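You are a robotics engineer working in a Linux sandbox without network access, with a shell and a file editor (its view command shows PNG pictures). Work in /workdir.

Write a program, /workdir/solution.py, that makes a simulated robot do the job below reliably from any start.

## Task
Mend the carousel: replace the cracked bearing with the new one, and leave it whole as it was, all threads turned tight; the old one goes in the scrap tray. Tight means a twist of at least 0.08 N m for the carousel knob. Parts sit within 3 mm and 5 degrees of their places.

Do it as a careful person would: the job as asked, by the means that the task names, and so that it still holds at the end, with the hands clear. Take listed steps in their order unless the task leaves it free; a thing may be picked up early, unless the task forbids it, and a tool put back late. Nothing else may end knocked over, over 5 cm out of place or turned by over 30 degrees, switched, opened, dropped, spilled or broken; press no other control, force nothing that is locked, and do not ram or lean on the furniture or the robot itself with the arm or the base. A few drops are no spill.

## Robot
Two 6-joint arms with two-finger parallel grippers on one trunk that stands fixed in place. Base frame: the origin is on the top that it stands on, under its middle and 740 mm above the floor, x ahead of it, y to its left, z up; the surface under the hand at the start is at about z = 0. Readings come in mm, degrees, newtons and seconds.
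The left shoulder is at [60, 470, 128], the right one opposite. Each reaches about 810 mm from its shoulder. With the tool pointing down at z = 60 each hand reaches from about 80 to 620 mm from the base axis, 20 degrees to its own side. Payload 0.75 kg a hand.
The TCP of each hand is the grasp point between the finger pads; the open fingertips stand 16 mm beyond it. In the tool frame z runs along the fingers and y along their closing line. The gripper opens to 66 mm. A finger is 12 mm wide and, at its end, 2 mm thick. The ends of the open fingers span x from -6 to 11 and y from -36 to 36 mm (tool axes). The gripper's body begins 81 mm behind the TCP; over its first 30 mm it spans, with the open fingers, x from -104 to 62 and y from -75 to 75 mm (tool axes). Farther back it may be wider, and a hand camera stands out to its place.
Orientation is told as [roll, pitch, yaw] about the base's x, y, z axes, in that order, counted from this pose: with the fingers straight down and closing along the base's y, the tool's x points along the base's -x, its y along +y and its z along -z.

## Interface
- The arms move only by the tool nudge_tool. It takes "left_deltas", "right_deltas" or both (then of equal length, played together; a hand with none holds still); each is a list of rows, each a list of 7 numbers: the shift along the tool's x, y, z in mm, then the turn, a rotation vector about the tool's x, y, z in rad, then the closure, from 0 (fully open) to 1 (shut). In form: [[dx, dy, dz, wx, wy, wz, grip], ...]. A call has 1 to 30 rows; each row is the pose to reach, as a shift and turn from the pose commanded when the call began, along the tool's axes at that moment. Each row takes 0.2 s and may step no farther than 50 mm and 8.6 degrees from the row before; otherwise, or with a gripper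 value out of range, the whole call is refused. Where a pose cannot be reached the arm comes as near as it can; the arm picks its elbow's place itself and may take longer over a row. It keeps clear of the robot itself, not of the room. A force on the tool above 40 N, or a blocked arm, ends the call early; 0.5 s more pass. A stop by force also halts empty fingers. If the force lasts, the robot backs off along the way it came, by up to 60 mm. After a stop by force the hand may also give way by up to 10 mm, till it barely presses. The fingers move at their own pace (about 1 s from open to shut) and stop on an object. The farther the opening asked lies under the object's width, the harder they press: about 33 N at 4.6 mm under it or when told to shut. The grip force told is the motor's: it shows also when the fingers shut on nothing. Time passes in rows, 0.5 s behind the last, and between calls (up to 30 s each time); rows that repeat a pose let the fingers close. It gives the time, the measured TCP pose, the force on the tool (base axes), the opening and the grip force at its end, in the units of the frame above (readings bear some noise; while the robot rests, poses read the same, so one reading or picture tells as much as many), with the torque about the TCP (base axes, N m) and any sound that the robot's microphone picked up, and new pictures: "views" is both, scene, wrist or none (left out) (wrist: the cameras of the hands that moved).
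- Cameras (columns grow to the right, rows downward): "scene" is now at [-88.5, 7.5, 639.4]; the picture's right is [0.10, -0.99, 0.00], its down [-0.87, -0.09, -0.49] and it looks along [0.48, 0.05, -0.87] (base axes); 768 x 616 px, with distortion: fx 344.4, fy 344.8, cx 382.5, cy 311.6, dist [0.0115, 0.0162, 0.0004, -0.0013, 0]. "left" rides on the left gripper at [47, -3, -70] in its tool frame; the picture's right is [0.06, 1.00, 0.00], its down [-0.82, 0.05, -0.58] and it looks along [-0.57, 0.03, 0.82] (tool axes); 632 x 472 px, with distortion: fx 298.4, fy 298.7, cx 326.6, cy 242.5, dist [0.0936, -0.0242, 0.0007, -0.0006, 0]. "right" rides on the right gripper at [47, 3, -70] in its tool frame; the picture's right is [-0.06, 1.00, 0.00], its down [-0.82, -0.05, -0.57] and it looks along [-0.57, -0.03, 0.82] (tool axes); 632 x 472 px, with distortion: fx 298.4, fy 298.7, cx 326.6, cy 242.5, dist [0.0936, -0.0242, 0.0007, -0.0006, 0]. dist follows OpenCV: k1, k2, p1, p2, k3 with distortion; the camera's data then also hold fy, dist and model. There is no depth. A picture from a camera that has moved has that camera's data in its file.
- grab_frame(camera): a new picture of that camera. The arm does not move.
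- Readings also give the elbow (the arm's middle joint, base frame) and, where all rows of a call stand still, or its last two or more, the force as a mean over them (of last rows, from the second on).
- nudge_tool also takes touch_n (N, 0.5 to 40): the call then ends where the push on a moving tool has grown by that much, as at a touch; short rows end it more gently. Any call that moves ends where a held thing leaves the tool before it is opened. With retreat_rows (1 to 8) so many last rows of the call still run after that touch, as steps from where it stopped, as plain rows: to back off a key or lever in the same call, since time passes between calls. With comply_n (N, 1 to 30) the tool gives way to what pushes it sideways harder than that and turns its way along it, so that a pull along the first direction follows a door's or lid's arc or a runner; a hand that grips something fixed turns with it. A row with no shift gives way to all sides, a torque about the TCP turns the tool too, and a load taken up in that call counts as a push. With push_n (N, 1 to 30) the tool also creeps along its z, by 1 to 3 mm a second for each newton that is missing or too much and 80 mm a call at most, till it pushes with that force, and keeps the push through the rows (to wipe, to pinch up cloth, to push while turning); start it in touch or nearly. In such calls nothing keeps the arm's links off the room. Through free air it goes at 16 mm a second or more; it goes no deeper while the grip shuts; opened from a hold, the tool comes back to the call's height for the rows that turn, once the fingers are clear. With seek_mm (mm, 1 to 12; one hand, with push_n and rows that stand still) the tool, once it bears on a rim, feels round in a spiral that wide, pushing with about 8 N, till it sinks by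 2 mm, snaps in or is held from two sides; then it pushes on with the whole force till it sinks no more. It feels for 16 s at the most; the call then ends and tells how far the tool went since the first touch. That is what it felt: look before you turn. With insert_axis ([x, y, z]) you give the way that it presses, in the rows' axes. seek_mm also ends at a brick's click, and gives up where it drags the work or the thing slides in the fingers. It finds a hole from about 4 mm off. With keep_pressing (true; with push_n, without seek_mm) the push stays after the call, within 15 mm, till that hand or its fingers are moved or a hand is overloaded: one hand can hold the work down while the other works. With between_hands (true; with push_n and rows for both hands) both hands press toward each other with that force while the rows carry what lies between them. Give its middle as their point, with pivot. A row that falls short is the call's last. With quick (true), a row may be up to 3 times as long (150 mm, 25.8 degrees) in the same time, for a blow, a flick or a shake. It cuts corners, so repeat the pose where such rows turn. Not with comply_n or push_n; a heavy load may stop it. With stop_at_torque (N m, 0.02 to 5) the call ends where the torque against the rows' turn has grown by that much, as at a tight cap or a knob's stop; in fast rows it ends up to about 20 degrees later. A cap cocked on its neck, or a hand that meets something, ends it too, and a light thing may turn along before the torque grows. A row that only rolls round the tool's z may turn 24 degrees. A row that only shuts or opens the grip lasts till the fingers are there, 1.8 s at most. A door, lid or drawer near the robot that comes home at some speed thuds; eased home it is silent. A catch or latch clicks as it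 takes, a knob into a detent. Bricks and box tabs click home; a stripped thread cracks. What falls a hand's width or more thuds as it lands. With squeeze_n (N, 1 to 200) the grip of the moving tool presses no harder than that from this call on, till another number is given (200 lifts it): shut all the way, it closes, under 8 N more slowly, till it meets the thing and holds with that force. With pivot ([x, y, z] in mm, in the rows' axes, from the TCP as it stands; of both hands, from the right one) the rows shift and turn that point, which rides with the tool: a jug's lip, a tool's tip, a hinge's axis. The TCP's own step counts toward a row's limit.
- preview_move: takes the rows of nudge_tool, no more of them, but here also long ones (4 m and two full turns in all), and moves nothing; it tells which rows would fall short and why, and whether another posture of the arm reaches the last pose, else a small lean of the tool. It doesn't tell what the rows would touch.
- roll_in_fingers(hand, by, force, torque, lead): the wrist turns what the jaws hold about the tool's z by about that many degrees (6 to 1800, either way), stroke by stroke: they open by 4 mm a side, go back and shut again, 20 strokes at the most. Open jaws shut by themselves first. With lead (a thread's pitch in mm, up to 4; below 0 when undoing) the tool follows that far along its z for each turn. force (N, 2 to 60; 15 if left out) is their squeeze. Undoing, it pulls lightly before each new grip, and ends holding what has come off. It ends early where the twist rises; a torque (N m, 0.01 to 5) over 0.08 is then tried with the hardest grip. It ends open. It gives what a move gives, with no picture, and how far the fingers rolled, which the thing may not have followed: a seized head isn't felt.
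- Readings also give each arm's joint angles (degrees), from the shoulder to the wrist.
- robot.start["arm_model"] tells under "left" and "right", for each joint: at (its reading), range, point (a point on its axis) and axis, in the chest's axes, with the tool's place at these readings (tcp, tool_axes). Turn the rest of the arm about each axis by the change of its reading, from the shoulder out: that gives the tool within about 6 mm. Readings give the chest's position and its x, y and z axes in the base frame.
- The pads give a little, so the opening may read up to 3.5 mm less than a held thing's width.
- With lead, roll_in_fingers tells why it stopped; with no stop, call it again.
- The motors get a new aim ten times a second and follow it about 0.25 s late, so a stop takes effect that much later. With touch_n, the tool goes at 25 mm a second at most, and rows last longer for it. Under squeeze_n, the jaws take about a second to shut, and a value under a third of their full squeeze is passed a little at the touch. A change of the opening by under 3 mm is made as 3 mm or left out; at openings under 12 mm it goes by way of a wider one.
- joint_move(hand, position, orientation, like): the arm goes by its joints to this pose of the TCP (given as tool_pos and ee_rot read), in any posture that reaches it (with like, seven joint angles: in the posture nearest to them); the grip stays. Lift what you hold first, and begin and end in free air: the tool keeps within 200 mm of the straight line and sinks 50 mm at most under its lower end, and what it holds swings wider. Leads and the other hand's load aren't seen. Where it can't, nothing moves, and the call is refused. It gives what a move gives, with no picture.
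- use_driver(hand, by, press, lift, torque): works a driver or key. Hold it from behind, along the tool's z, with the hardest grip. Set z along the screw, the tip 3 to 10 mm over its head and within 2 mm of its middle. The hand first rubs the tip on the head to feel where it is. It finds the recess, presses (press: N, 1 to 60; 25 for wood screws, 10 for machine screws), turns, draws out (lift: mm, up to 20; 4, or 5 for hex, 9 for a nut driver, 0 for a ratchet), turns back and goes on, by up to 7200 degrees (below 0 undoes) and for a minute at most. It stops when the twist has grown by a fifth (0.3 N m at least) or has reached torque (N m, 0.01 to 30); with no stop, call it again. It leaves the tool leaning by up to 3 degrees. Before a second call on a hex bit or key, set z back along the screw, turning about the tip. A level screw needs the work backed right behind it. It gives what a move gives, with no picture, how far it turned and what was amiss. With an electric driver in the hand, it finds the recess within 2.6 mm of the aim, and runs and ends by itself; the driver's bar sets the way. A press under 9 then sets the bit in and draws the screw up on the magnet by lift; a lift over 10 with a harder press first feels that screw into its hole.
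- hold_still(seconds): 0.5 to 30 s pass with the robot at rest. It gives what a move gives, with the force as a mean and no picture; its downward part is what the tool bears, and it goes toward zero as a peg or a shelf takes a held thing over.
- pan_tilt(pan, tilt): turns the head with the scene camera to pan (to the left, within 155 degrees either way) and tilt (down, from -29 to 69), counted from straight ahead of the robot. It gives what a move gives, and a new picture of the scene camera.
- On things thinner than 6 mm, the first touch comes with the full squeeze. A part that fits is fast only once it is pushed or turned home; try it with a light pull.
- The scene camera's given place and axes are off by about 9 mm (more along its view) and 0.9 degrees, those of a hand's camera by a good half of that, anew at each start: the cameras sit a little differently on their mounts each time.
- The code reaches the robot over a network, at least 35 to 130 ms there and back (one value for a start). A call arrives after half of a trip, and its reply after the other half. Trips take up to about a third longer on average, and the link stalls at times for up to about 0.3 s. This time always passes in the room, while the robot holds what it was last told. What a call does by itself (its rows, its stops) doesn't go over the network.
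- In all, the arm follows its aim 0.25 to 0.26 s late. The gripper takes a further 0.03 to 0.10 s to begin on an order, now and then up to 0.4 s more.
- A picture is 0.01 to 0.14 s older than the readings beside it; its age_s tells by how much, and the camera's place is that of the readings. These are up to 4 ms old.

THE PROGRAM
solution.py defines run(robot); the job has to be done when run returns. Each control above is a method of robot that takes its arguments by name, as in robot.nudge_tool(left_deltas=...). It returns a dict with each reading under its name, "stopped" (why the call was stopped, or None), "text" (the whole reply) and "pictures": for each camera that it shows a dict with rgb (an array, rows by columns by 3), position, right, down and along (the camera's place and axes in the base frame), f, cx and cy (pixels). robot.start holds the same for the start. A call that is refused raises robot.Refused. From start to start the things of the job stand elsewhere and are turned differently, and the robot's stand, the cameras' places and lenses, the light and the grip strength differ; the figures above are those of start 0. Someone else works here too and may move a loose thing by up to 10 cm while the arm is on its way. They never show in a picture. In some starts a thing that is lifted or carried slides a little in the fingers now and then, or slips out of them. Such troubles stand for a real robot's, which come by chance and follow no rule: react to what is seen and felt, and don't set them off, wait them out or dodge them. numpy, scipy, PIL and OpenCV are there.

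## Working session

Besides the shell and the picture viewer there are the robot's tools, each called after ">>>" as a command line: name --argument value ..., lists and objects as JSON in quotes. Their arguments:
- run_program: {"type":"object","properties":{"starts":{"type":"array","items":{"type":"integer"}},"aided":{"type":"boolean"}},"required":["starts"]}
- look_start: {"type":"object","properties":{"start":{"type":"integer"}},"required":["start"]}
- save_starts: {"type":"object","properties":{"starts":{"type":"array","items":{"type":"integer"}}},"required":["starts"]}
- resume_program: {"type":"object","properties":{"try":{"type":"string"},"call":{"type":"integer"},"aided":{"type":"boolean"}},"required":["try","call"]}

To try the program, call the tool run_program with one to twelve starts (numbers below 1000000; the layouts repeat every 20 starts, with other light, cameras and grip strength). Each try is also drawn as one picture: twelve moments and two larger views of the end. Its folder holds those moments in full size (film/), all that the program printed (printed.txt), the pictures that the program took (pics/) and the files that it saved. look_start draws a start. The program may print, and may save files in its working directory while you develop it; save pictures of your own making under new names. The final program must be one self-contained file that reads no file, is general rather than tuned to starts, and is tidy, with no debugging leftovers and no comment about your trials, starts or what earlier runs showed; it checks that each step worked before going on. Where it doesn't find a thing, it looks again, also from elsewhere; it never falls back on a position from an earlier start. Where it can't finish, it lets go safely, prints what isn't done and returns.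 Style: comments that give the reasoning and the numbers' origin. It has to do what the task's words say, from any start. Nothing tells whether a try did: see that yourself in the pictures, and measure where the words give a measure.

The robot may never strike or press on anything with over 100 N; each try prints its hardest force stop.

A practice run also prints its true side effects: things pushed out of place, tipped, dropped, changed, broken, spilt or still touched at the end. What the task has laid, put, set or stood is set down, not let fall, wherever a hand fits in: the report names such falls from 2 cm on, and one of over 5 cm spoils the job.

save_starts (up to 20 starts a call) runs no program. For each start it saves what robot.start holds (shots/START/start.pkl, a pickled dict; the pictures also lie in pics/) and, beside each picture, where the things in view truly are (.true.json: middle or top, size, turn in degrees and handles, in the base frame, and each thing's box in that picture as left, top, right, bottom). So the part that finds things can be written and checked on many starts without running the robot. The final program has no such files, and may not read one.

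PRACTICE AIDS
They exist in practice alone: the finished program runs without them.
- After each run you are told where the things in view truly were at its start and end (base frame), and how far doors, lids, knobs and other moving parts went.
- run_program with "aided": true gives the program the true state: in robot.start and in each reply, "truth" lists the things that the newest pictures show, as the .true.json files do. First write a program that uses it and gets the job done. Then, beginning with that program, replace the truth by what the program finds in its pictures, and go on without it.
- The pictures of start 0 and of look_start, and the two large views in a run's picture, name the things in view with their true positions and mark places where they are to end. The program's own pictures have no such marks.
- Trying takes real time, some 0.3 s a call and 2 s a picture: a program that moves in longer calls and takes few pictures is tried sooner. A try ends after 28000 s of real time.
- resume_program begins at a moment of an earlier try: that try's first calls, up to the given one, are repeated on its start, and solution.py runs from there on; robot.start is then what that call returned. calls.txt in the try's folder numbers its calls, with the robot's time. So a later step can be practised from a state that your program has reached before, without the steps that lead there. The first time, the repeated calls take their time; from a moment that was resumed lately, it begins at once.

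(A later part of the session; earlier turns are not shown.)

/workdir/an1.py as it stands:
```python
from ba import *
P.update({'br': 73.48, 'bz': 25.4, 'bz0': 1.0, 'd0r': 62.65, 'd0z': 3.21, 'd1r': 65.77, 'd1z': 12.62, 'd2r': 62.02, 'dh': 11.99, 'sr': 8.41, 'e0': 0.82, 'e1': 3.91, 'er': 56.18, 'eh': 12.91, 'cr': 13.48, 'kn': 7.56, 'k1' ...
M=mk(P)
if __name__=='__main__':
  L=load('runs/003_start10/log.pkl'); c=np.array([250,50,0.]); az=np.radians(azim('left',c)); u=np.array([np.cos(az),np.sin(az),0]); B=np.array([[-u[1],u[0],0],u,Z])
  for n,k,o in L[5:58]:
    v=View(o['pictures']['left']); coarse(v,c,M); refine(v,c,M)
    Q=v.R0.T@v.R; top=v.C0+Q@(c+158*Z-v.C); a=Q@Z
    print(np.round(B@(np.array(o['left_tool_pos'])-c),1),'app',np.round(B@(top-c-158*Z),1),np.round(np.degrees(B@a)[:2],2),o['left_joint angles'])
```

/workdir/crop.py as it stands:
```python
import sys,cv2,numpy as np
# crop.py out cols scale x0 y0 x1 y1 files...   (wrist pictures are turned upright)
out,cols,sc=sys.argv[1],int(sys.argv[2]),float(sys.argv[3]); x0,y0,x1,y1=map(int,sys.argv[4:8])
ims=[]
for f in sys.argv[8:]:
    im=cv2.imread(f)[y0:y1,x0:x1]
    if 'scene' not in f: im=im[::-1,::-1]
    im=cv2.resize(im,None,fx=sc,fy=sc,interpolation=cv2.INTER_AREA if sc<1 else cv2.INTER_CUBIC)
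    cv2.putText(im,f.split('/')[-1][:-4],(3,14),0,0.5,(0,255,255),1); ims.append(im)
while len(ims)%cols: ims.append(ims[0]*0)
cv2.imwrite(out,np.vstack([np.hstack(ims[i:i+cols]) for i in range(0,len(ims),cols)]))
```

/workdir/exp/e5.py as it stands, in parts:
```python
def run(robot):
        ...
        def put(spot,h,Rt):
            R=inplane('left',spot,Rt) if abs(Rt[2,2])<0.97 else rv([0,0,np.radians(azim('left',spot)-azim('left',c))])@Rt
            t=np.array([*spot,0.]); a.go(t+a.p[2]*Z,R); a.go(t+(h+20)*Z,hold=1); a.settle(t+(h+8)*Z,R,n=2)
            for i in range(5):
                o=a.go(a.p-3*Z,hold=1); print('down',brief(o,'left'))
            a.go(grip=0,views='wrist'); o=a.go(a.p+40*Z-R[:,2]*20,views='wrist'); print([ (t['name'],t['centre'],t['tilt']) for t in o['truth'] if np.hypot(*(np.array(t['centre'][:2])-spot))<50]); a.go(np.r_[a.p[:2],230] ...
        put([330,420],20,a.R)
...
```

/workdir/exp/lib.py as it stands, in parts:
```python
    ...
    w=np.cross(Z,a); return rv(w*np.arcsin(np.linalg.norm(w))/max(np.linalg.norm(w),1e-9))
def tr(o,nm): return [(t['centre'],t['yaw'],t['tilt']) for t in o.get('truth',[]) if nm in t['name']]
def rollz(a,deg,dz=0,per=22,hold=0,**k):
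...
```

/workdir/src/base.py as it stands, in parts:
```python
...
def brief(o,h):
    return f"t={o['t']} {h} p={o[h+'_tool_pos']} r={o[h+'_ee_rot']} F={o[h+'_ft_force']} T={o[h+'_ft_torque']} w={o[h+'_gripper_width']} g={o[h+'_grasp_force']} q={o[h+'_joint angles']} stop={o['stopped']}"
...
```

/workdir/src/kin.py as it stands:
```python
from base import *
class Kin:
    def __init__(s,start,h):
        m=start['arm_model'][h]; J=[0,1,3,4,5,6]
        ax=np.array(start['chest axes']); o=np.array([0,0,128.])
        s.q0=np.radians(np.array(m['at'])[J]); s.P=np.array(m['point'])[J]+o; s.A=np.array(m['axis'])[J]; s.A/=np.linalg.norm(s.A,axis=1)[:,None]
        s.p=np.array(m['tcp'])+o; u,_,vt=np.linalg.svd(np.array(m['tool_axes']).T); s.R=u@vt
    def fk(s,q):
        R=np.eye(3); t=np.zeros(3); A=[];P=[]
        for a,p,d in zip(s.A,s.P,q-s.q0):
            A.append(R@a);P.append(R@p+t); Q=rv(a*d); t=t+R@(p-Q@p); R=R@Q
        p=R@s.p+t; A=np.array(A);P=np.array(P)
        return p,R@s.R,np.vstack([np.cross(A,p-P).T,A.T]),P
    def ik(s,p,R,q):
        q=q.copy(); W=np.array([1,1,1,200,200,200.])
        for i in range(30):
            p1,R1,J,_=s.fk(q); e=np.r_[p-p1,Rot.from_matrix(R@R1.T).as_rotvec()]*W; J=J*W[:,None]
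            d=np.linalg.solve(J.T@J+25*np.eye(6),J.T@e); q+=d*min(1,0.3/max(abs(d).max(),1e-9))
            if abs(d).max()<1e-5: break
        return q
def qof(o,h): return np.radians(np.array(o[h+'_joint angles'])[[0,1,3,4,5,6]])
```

>>> resume_program --try "005_start10" --call 72 --aided true

```text
start 10: the program crashed; ended at 132 s after 12 calls; force stops 0; side effects: none; picture: runs/006_start10/film.png
truly, at the start (base frame, mm): new bearing middle [167.0, -172.0, 8.0], turned 136.0 degrees; ring dish middle [250.0, 50.0, 63.0], turned -90.0 degrees; earring disc middle [250.0, 50.0, 124.0], turned -90.0 degrees; walnut collar middle [250.0, 50.0, 142.0], turned -90.0 degrees; carousel knob middle [250.0, 50.0, 162.0], turned -90.0 degrees; scrap top [262.0, -114.0, 4.0], turned -99.0 degrees; marble carousel base middle [250.0, 50.0, 79.0], turned -90.0 degrees; leaflet middle [471.0, 104.0, 133.0], turned -96.0 degrees; scrap tray middle [262.0, -114.0, 15.0], turned -99.0 degrees
truly, at the end (base frame, mm): new bearing middle [167.0, -172.0, 8.0], turned 136.0 degrees; ring dish middle [244.0, 51.0, 63.0], turned -94.0 degrees; spacer sleeve middle [244.0, 51.0, 95.0], turned -94.0 degrees; earring disc middle [244.0, 51.0, 124.0], turned -94.0 degrees; walnut collar middle [244.0, 51.0, 142.0], turned -94.0 degrees; carousel knob middle [332.0, 419.0, 13.0], turned 12.0 degrees; scrap tray middle [262.0, -114.0, 15.0], turned -99.0 degrees; marble carousel base middle [243.0, 51.0, 79.0], turned -94.0 degrees; leaflet middle [471.0, 104.0, 133.0], turned -96.0 degrees; thread spool middle [590.0, 590.0, 22.0], turned -90.0 degrees; thread spool middle [590.0, 650.0, 22.0], turned -90.0 degrees
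cam off left [-7.21  1.57  4.05]
cam off right [-4.17 -1.19 -1.95]
settle 1 [0.6 0.5 1.5] [-0.05 -0.29  0.14]
down t=125.1 left p=[329.5, 419.4, 24.4] r=[2.9, -1.9, -9.5] F=[0.6, -0.2, 1.0] T=[0.02, 0.02, 0.01] w=25.8 g=23.7 q=[12.9, -1.8, 0.0, 135.2, -4.3, 45.0, 6.3] stop=None
down t=126.2 left p=[329.1, 419.3, 21.9] r=[2.9, -2.0, -9.6] F=[1.1, -0.6, 1.5] T=[0.03, 0.03, -0.05] w=25.8 g=24.1 q=[12.8, -1.5, 0.0, 135.4, -4.3, 44.4, 6.3] stop=None
down t=127.2 left p=[329.7, 419.4, 19.8] r=[2.9, -2.0, -9.5] F=[-1.4, -0.3, 6.3] T=[-0.02, 0.14, -0.01] w=25.8 g=23.9 q=[12.8, -1.1, 0.0, 135.5, -4.3, 43.9, 6.3] stop=None
down t=128.2 left p=[330.1, 419.5, 19.3] r=[2.9, -2.1, -9.5] F=[-4.9, 0.6, 17.1] T=[-0.06, 0.15, 0.01] w=25.8 g=23.5 q=[12.8, -1.0, 0.0, 135.5, -4.3, 43.7, 6.3] stop=None
down t=129.3 left p=[330.2, 419.2, 18.5] r=[2.8, -2.2, -9.5] F=[-7.7, 0.8, 20.8] T=[0.0, 0.16, 0.0] w=26.0 g=24.2 q=[12.8, -0.9, 0.0, 135.7, -4.3, 43.3, 6.3] stop=None
Traceback (most recent call last):
  File "solution.py", line 64, in run
    put([330,420],20,a.R)
    ~~~^^^^^^^^^^^^^^^^^^
  File "solution.py", line 63, in put
    a.go(grip=0,views='wrist'); o=a.go(a.p+40*Z-R[:,2]*20,views='wrist'); print([ (t['name'],t['centre'],t['tilt']) for t in o['truth'] if np.hypot(*(np.array(t['centre'][:2])-spot))<50]); a.go(np.r_[a.p[:2],230])
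                                                                                                                                                               ~^^^^^^^^^^
KeyError: 'centre'
```

```bash
cd /workdir; sed -i "s/if np.hypot(\*(np.array(t\['centre'\]/if 'centre' in t and np.hypot(*(np.array(t['centre']/; s/for i in range(5):/for i in range(6):/" exp/e5.py; python3 - <<'EOF'
s=open('/workdir/exp/e5.py').read()
s=s.replace("print('down',brief(o,'left'))","print('down',brief(o,'left'))\n                if o['left_ft_force'][2]>5: break")
open('/workdir/exp/e5.py','w').write(s)
EOF
sed -i "s/if nm in t\['name'\]\]/if nm in t['name'] and 'centre' in t]/" exp/lib.py; cat exp/lib.py exp/e5.py > solution.py
```

```text
(no output)
```

>>> resume_program --try "005_start10" --call 72 --aided true

```text
start 10: the program ran to its end; ended at 287 s after 141 calls; force stops 0; side effects: ec base is still touched; picture: runs/007_start10/film.png
truly, at the start (base frame, mm): new bearing middle [167.0, -172.0, 8.0], turned 136.0 degrees; ring dish middle [250.0, 50.0, 63.0], turned -90.0 degrees; earring disc middle [250.0, 50.0, 124.0], turned -90.0 degrees; walnut collar middle [250.0, 50.0, 142.0], turned -90.0 degrees; carousel knob middle [250.0, 50.0, 162.0], turned -90.0 degrees; scrap top [262.0, -114.0, 4.0], turned -99.0 degrees; marble carousel base middle [250.0, 50.0, 79.0], turned -90.0 degrees; leaflet middle [471.0, 104.0, 133.0], turned -96.0 degrees; scrap tray middle [262.0, -114.0, 15.0], turned -99.0 degrees
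truly, at the end (base frame, mm): new bearing middle [167.0, -172.0, 8.0], turned 136.0 degrees; ring dish middle [136.0, 186.0, 15.0], turned -95.0 degrees; spacer sleeve middle [229.0, 285.0, 17.0], turned -73.0 degrees; earring disc middle [338.0, 239.0, 12.0], turned -67.0 degrees; carousel knob middle [331.0, 418.0, 13.0], turned 12.0 degrees; cracked bearing middle [243.0, 53.0, 40.0], turned -94.0 degrees; marble carousel base middle [243.0, 53.0, 79.0], turned -94.0 degrees; scrap tray middle [262.0, -114.0, 15.0], turned -99.0 degrees; leaflet middle [474.0, 103.0, 133.0], turned -97.0 degrees
=[0.1, -0.5, -2.5] T=[-0.05, -0.01, 0.08] w=16.0 g=18.0 q=[67.2, -1.9, 0.0, 102.3, -1.5, 47.4, 1.5] stop=None [([241.0, 51.0, 191.0], -92.0, 1)] [([244.0, 51.0, 79.0], -94.0, 0)]
settle 1 [2.  0.4 1.4] [-0.2  -0.11  0.79]
down t=235.1 left p=[218.9, 290.2, 34.4] r=[0.6, -34.1, -50.3] F=[0.7, -0.5, 2.3] T=[0.01, 0.04, 0.01] w=16.0 g=18.5 q=[47.9, -24.3, 0.0, 163.2, 6.1, 7.1, -8.1] stop=None
down t=236.1 left p=[220.9, 289.1, 34.3] r=[0.7, -34.8, -50.2] F=[-2.1, 1.7, 9.9] T=[0.09, 0.11, 0.01] w=16.0 g=17.9 q=[47.8, -23.8, 0.0, 163.3, 7.1, 5.7, -9.1] stop=None
[('spacer sleeve', [229.0, 285.0, 17.0], 0)]
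settle 2 [-0.61 -1.22  1.59] [-0.18 -0.08 -0.19]
app [-2.72 -0.62 -1.78] [-0.1   0.31]
settle 2 [-0.16  1.5  -1.06] [0.54 0.19 0.17]
app [-6.39  4.47  1.54] [-0.43  1.05]
settle 2 [1.26 1.32 0.3 ] [ 0.43 -0.31 -0.24]
app [-1.8  -3.8  -3.22] [-0.08 -0.54]
shut t=257.2 left p=[235.1, 58.6, 79.1] r=[-0.6, -36.4, -65.9] F=[-0.2, 1.1, 2.9] T=[0.07, 0.07, 0.0] w=25.3 g=17.7 q=[67.0, 5.7, 0.0, 121.3, -0.2, 16.6, 1.1] stop=None
up t=259.6 left p=[234.9, 61.5, 99.2] r=[-0.3, -34.5, -66.0] F=[2.9, -4.9, -6.6] T=[-0.07, -0.05, 0.07] w=24.9 g=19.0 q=[66.9, 3.4, 0.0, 118.8, -0.3, 23.3, 1.0] stop=None [([242.0, 53.0, 83.0], -86.0, 0)] [([243.0, 53.0, 79.0], -94.0, 0)]
up t=261.0 left p=[236.0, 61.9, 130.7] r=[0.0, -34.0, -66.3] F=[3.6, -1.0, -5.3] T=[0.04, -0.01, -0.02] w=24.7 g=19.1 q=[66.8, 0.6, 0.0, 115.3, -0.5, 30.1, 0.8] stop=None [([242.0, 53.0, 114.0], -87.0, 0)] [([243.0, 53.0, 79.0], -94.0, 0)]
up t=262.4 left p=[236.5, 61.8, 164.5] r=[0.2, -33.9, -66.4] F=[4.8, -1.3, -4.9] T=[-0.05, -0.15, 0.0] w=24.7 g=19.0 q=[66.8, -1.7, 0.0, 111.1, -0.7, 36.8, 0.9] stop=None [([242.0, 53.0, 148.0], -87.0, 0)] [([243.0, 53.0, 79.0], -94.0, 0)]
up t=263.9 left p=[235.3, 59.0, 200.1] r=[-0.3, -34.1, -66.1] F=[0.5, 0.0, -4.6] T=[0.02, -0.04, -0.08] w=24.7 g=19.2 q=[67.0, -3.3, 0.0, 106.0, -0.3, 43.3, 0.9] stop=None [([240.0, 50.0, 184.0], -87.0, 0)] [([243.0, 53.0, 79.0], -94.0, 0)]
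settle 1 [ 0.7 -1.   1. ] [-0.26  0.04  0.21]
down t=272.8 left p=[129.7, 199.9, 33.2] r=[0.1, -36.0, -75.5] F=[0.3, 1.0, 2.8] T=[0.09, 0.12, -0.03] w=24.7 g=19.1 q=[75.6, -15.0, 0.0, 157.7, -3.9, 1.3, 3.9] stop=None
down t=273.8 left p=[130.0, 197.6, 31.9] r=[0.1, -36.6, -75.7] F=[-0.7, 1.5, 5.9] T=[0.02, 0.1, -0.03] w=24.7 g=19.1 q=[75.6, -14.3, 0.0, 157.7, -4.0, 0.0, 3.8] stop=None
[('ring dish', [136.0, 186.0, 15.0], 0)]
[235.95841139038686, 69.3120958012386, 50.0] [0.0, -35.0, -66.29176176175338]
```

```bash
cd /workdir; sed -e 's/T=\[[^]]*\]//; s/stop=None//; s/left //; s/q=\[[^]]*\]//' runs/007_start10/printed.txt | grep -v settle | sed -n '7,42p' | cut -c1-190;  P=runs/007_start10/pics; ls $P/*.png | xargs -n1 basename | tr '\n' ' '; python3 crop.py v/a.png 4 0.75 0 0 632 472 $(ls $P/*left.png | tail -5) $(ls $P/*right.png | tail -3)
```

```text
app [-0.09  0.08 -1.96] [-0.49  0.83]
app [-0.92 -1.25 -2.11] [-0.29  0.52]
app [-2.03 -1.24 -1.96] [-0.35  0.3 ]
shut t=146.3 p=[240.1, 51.9, 151.3] r=[0.3, -35.6, -66.9] F=[-1.1, 1.0, 1.1]  w=27.0 g=18.0  
up t=147.5 p=[239.9, 52.7, 154.5] r=[0.3, -34.6, -66.8] F=[-0.6, -0.3, -2.6]  w=27.0 g=17.4   [([243.0, 51.0, 146.0], -93.0, 1)] [([243.0, 51.0, 79.0], -94.0, 0)]
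up t=148.5 p=[240.1, 52.1, 166.6] r=[0.3, -34.5, -66.8] F=[-0.3, 0.1, -2.2]  w=27.0 g=17.9   [([243.0, 51.0, 158.0], -94.0, 1)] [([243.0, 51.0, 79.0], -94.0, 0)]
up t=149.6 p=[240.0, 52.3, 178.9] r=[0.3, -34.5, -66.8] F=[-0.3, -0.9, -2.4]  w=27.0 g=17.7   [([242.0, 51.0, 170.0], -94.0, 1)] [([243.0, 51.0, 79.0], -94.0, 0)]
up t=150.6 p=[240.0, 52.1, 191.3] r=[0.3, -34.5, -66.8] F=[0.0, -0.7, -3.2]  w=27.0 g=17.8   [([242.0, 51.0, 183.0], -94.0, 1)] [([243.0, 51.0, 79.0], -94.0, 0)]
down t=160.7 p=[329.9, 348.0, 19.4] r=[0.0, -35.7, -24.3] F=[0.1, -1.5, 2.9]  w=27.0 g=18.1  
down t=161.8 p=[331.8, 347.0, 19.4] r=[-0.1, -36.3, -24.4] F=[-4.0, -0.1, 10.4]  w=27.0 g=17.6  
[('walnut collar', [339.0, 351.0, 6.0], 0)]
app [ 0.31 -1.   -1.82] [0.  0.5]
app [-1.45 -0.97 -1.98] [-0.37  0.44]
app [-2.2  -1.39 -1.72] [-0.31  0.44]
shut t=183.6 p=[239.4, 52.1, 135.8] r=[0.2, -35.5, -66.3] F=[-1.3, 2.5, -0.2]  w=25.5 g=17.9  
up t=184.8 p=[239.7, 52.4, 141.2] r=[0.2, -34.1, -66.3] F=[1.0, -1.0, -4.3]  w=25.5 g=18.5   [([243.0, 51.0, 129.0], -94.0, 1)] [([243.0, 51.0, 79.0], -94.0, 0)]
up t=185.9 p=[240.0, 51.8, 159.4] r=[0.2, -33.9, -66.2] F=[0.3, 1.0, -3.9]  w=25.5 g=18.0   [([243.0, 50.0, 148.0], -94.0, 2)] [([243.0, 51.0, 79.0], -94.0, 0)]
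up t=186.9 p=[240.8, 51.0, 178.9] r=[0.2, -34.1, -66.1] F=[0.4, 0.0, -3.2]  w=25.5 g=18.6   [([243.0, 50.0, 167.0], -94.0, 1)] [([243.0, 51.0, 79.0], -94.0, 0)]
up t=188.0 p=[240.6, 51.2, 196.9] r=[0.2, -34.1, -66.1] F=[-1.2, 0.3, -4.2]  w=25.5 g=18.4   [([243.0, 50.0, 185.0], -94.0, 1)] [([243.0, 51.0, 79.0], -94.0, 0)]
down t=197.1 p=[330.3, 239.4, 28.4] r=[0.6, -35.7, -41.4] F=[0.1, -0.9, 0.5]  w=25.5 g=18.1  
down t=198.2 p=[331.0, 239.1, 26.7] r=[0.5, -35.9, -41.1] F=[-1.0, -0.2, 3.5]  w=25.5 g=18.7  
down t=199.2 p=[332.0, 238.4, 25.2] r=[0.4, -36.4, -41.1] F=[-1.2, 1.2, 6.2]  w=25.6 g=19.3  
[('earring disc', [338.0, 239.0, 12.0], 0)]
app [-0.9  -1.43 -1.9 ] [-0.15 -0.18]
app [-3.31  1.24  1.87] [-0.25 -1.18]
app [-3.78  2.27  2.85] [-0.01  0.28]
shut t=220.6 p=[237.7, 55.1, 111.1] r=[0.9, -33.8, -66.7] F=[-0.4, 1.9, 0.3]  w=16.1 g=18.0  
up t=222.0 p=[238.5, 55.9, 125.5] r=[0.8, -32.5, -66.3] F=[2.8, -5.4, -5.0]  w=16.0 g=18.2   [([243.0, 52.0, 109.0], -92.0, 0)] [([244.0, 51.0, 79.0], -94.0, 0)]
up t=223.2 p=[239.1, 56.1, 152.4] r=[0.8, -32.4, -66.2] F=[2.0, -3.5, -3.6]  w=16.0 g=17.9   [([243.0, 52.0, 136.0], -92.0, 0)] [([244.0, 51.0, 79.0], -94.0, 0)]
up t=224.5 p=[239.2, 56.3, 180.2] r=[1.1, -32.4, -66.8] F=[2.1, -1.1, -3.8]  w=16.0 g=18.2   [([243.0, 52.0, 164.0], -92.0, 1)] [([244.0, 51.0, 79.0], -94.0, 0)]
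up t=225.7 p=[238.6, 55.7, 207.0] r=[0.8, -32.3, -66.6] F=[0.1, -0.5, -2.5]  w=16.0 g=18.0   [([241.0, 51.0, 191.0], -92.0, 1)] [([244.0, 51.0, 79.0], -94.0, 0)]
down t=235.1 p=[218.9, 290.2, 34.4] r=[0.6, -34.1, -50.3] F=[0.7, -0.5, 2.3]  w=16.0 g=18.5  
down t=236.1 p=[220.9, 289.1, 34.3] r=[0.7, -34.8, -50.2] F=[-2.1, 1.7, 9.9]  w=16.0 g=17.9  
[('spacer sleeve', [229.0, 285.0, 17.0], 0)]
app [-2.72 -0.62 -1.78] [-0.1   0.31]
app [-6.39  4.47  1.54] [-0.43  1.05]
093_right.png 103_left.png 104_left.png 111_left.png 115_left.png 119_left.png 120_left.png 121_right.png 127_right.png 128_left.png 137_left.png 138_left.png 145_left.png 150_left.png 154_left.png 155_left.png 156_right.png 162_right.png 163_left.png 173_left.png 174_left.png 181_left.png 185_left.png 189_left.png 190_left.png 192_right.png 197_right.png 198_left.png 207_left.png 208_left.png 215_left.png 219_left.png 223_left.png 224_left.png 225_right.png 231_right.png 232_left.png 241_left.png 242_left.png 244_left.png 245_left.png 246_left.png 247_left.png 248_left.png 249_scene.png 250_right.png 
```

View /workdir/v/a.png

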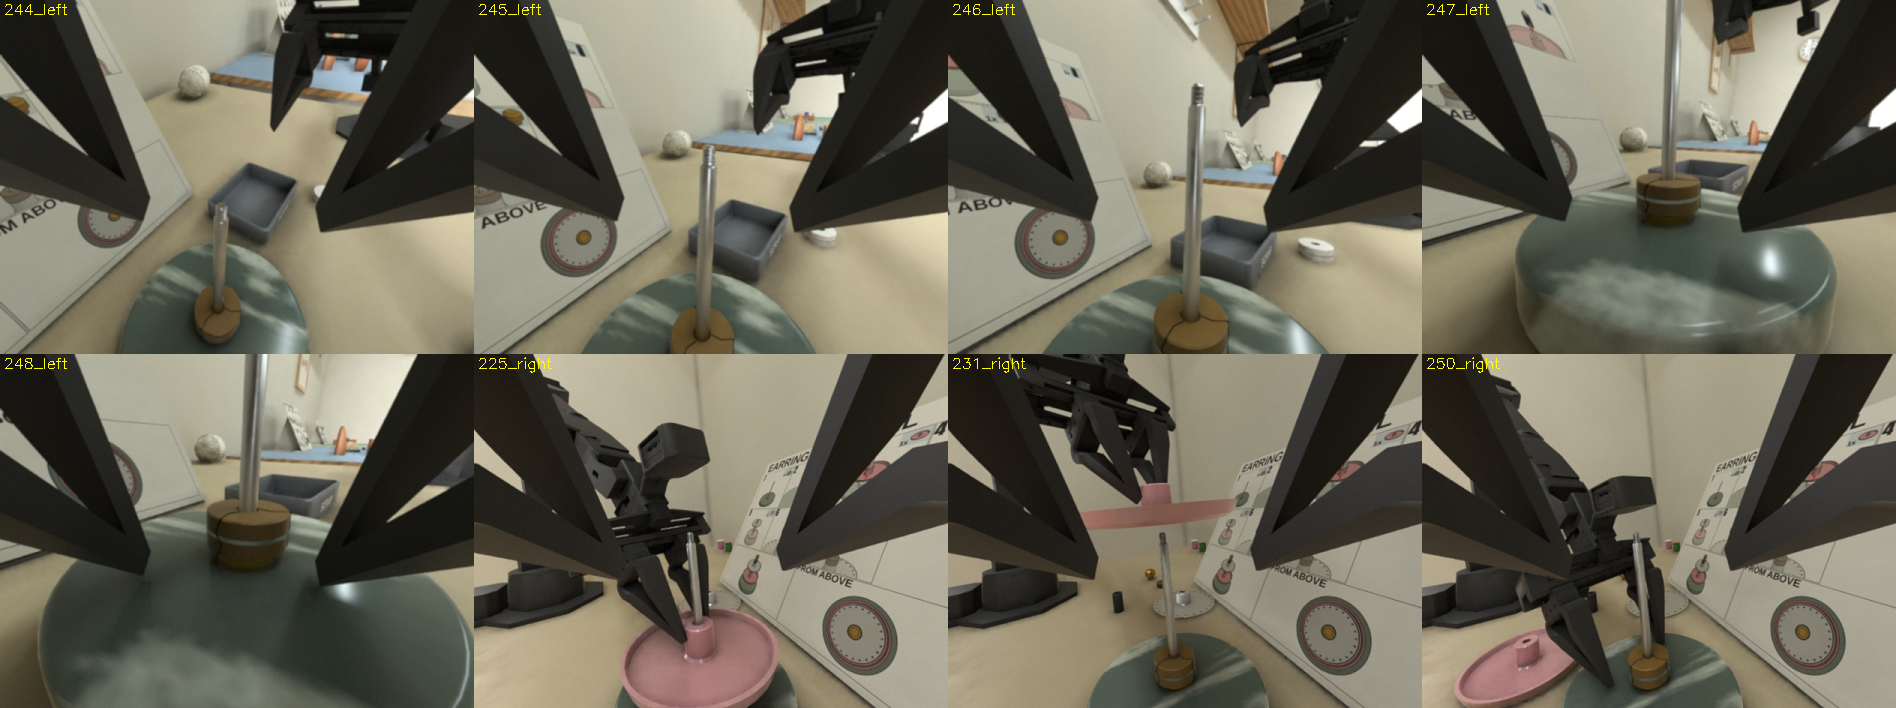

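```bash
cd /workdir; python3 -c "
import cv2,numpy as np
P='runs/007_start10/pics/'
def c(f,x,y,w,h,s): return cv2.resize(cv2.imread(P+f+'.png')[::-1,::-1][y:y+h,x:x+w],None,fx=s,fy=s,interpolation=cv2.INTER_CUBIC)
A=[c('246_left',305,95,60,80,7),c('248_left',270,170,120,160,3.5)]
B=[cv2.resize(cv2.imread(P+f+'.png')[::-1,::-1][160:440,180:460],(560,560),interpolation=cv2.INTER_CUBIC) for f in ('128_left','138_left')]
C=[cv2.resize(cv2.imread(P+f+'.png')[::-1,::-1][130:472,140:482],(490,490),interpolation=cv2.INTER_CUBIC) for f in ('163_left','198_left','232_left','208_left')]
cv2.imwrite('v/a.png',np.vstack([np.hstack(A+B),np.hstack(C)]))"
```

```text
(no output)
```

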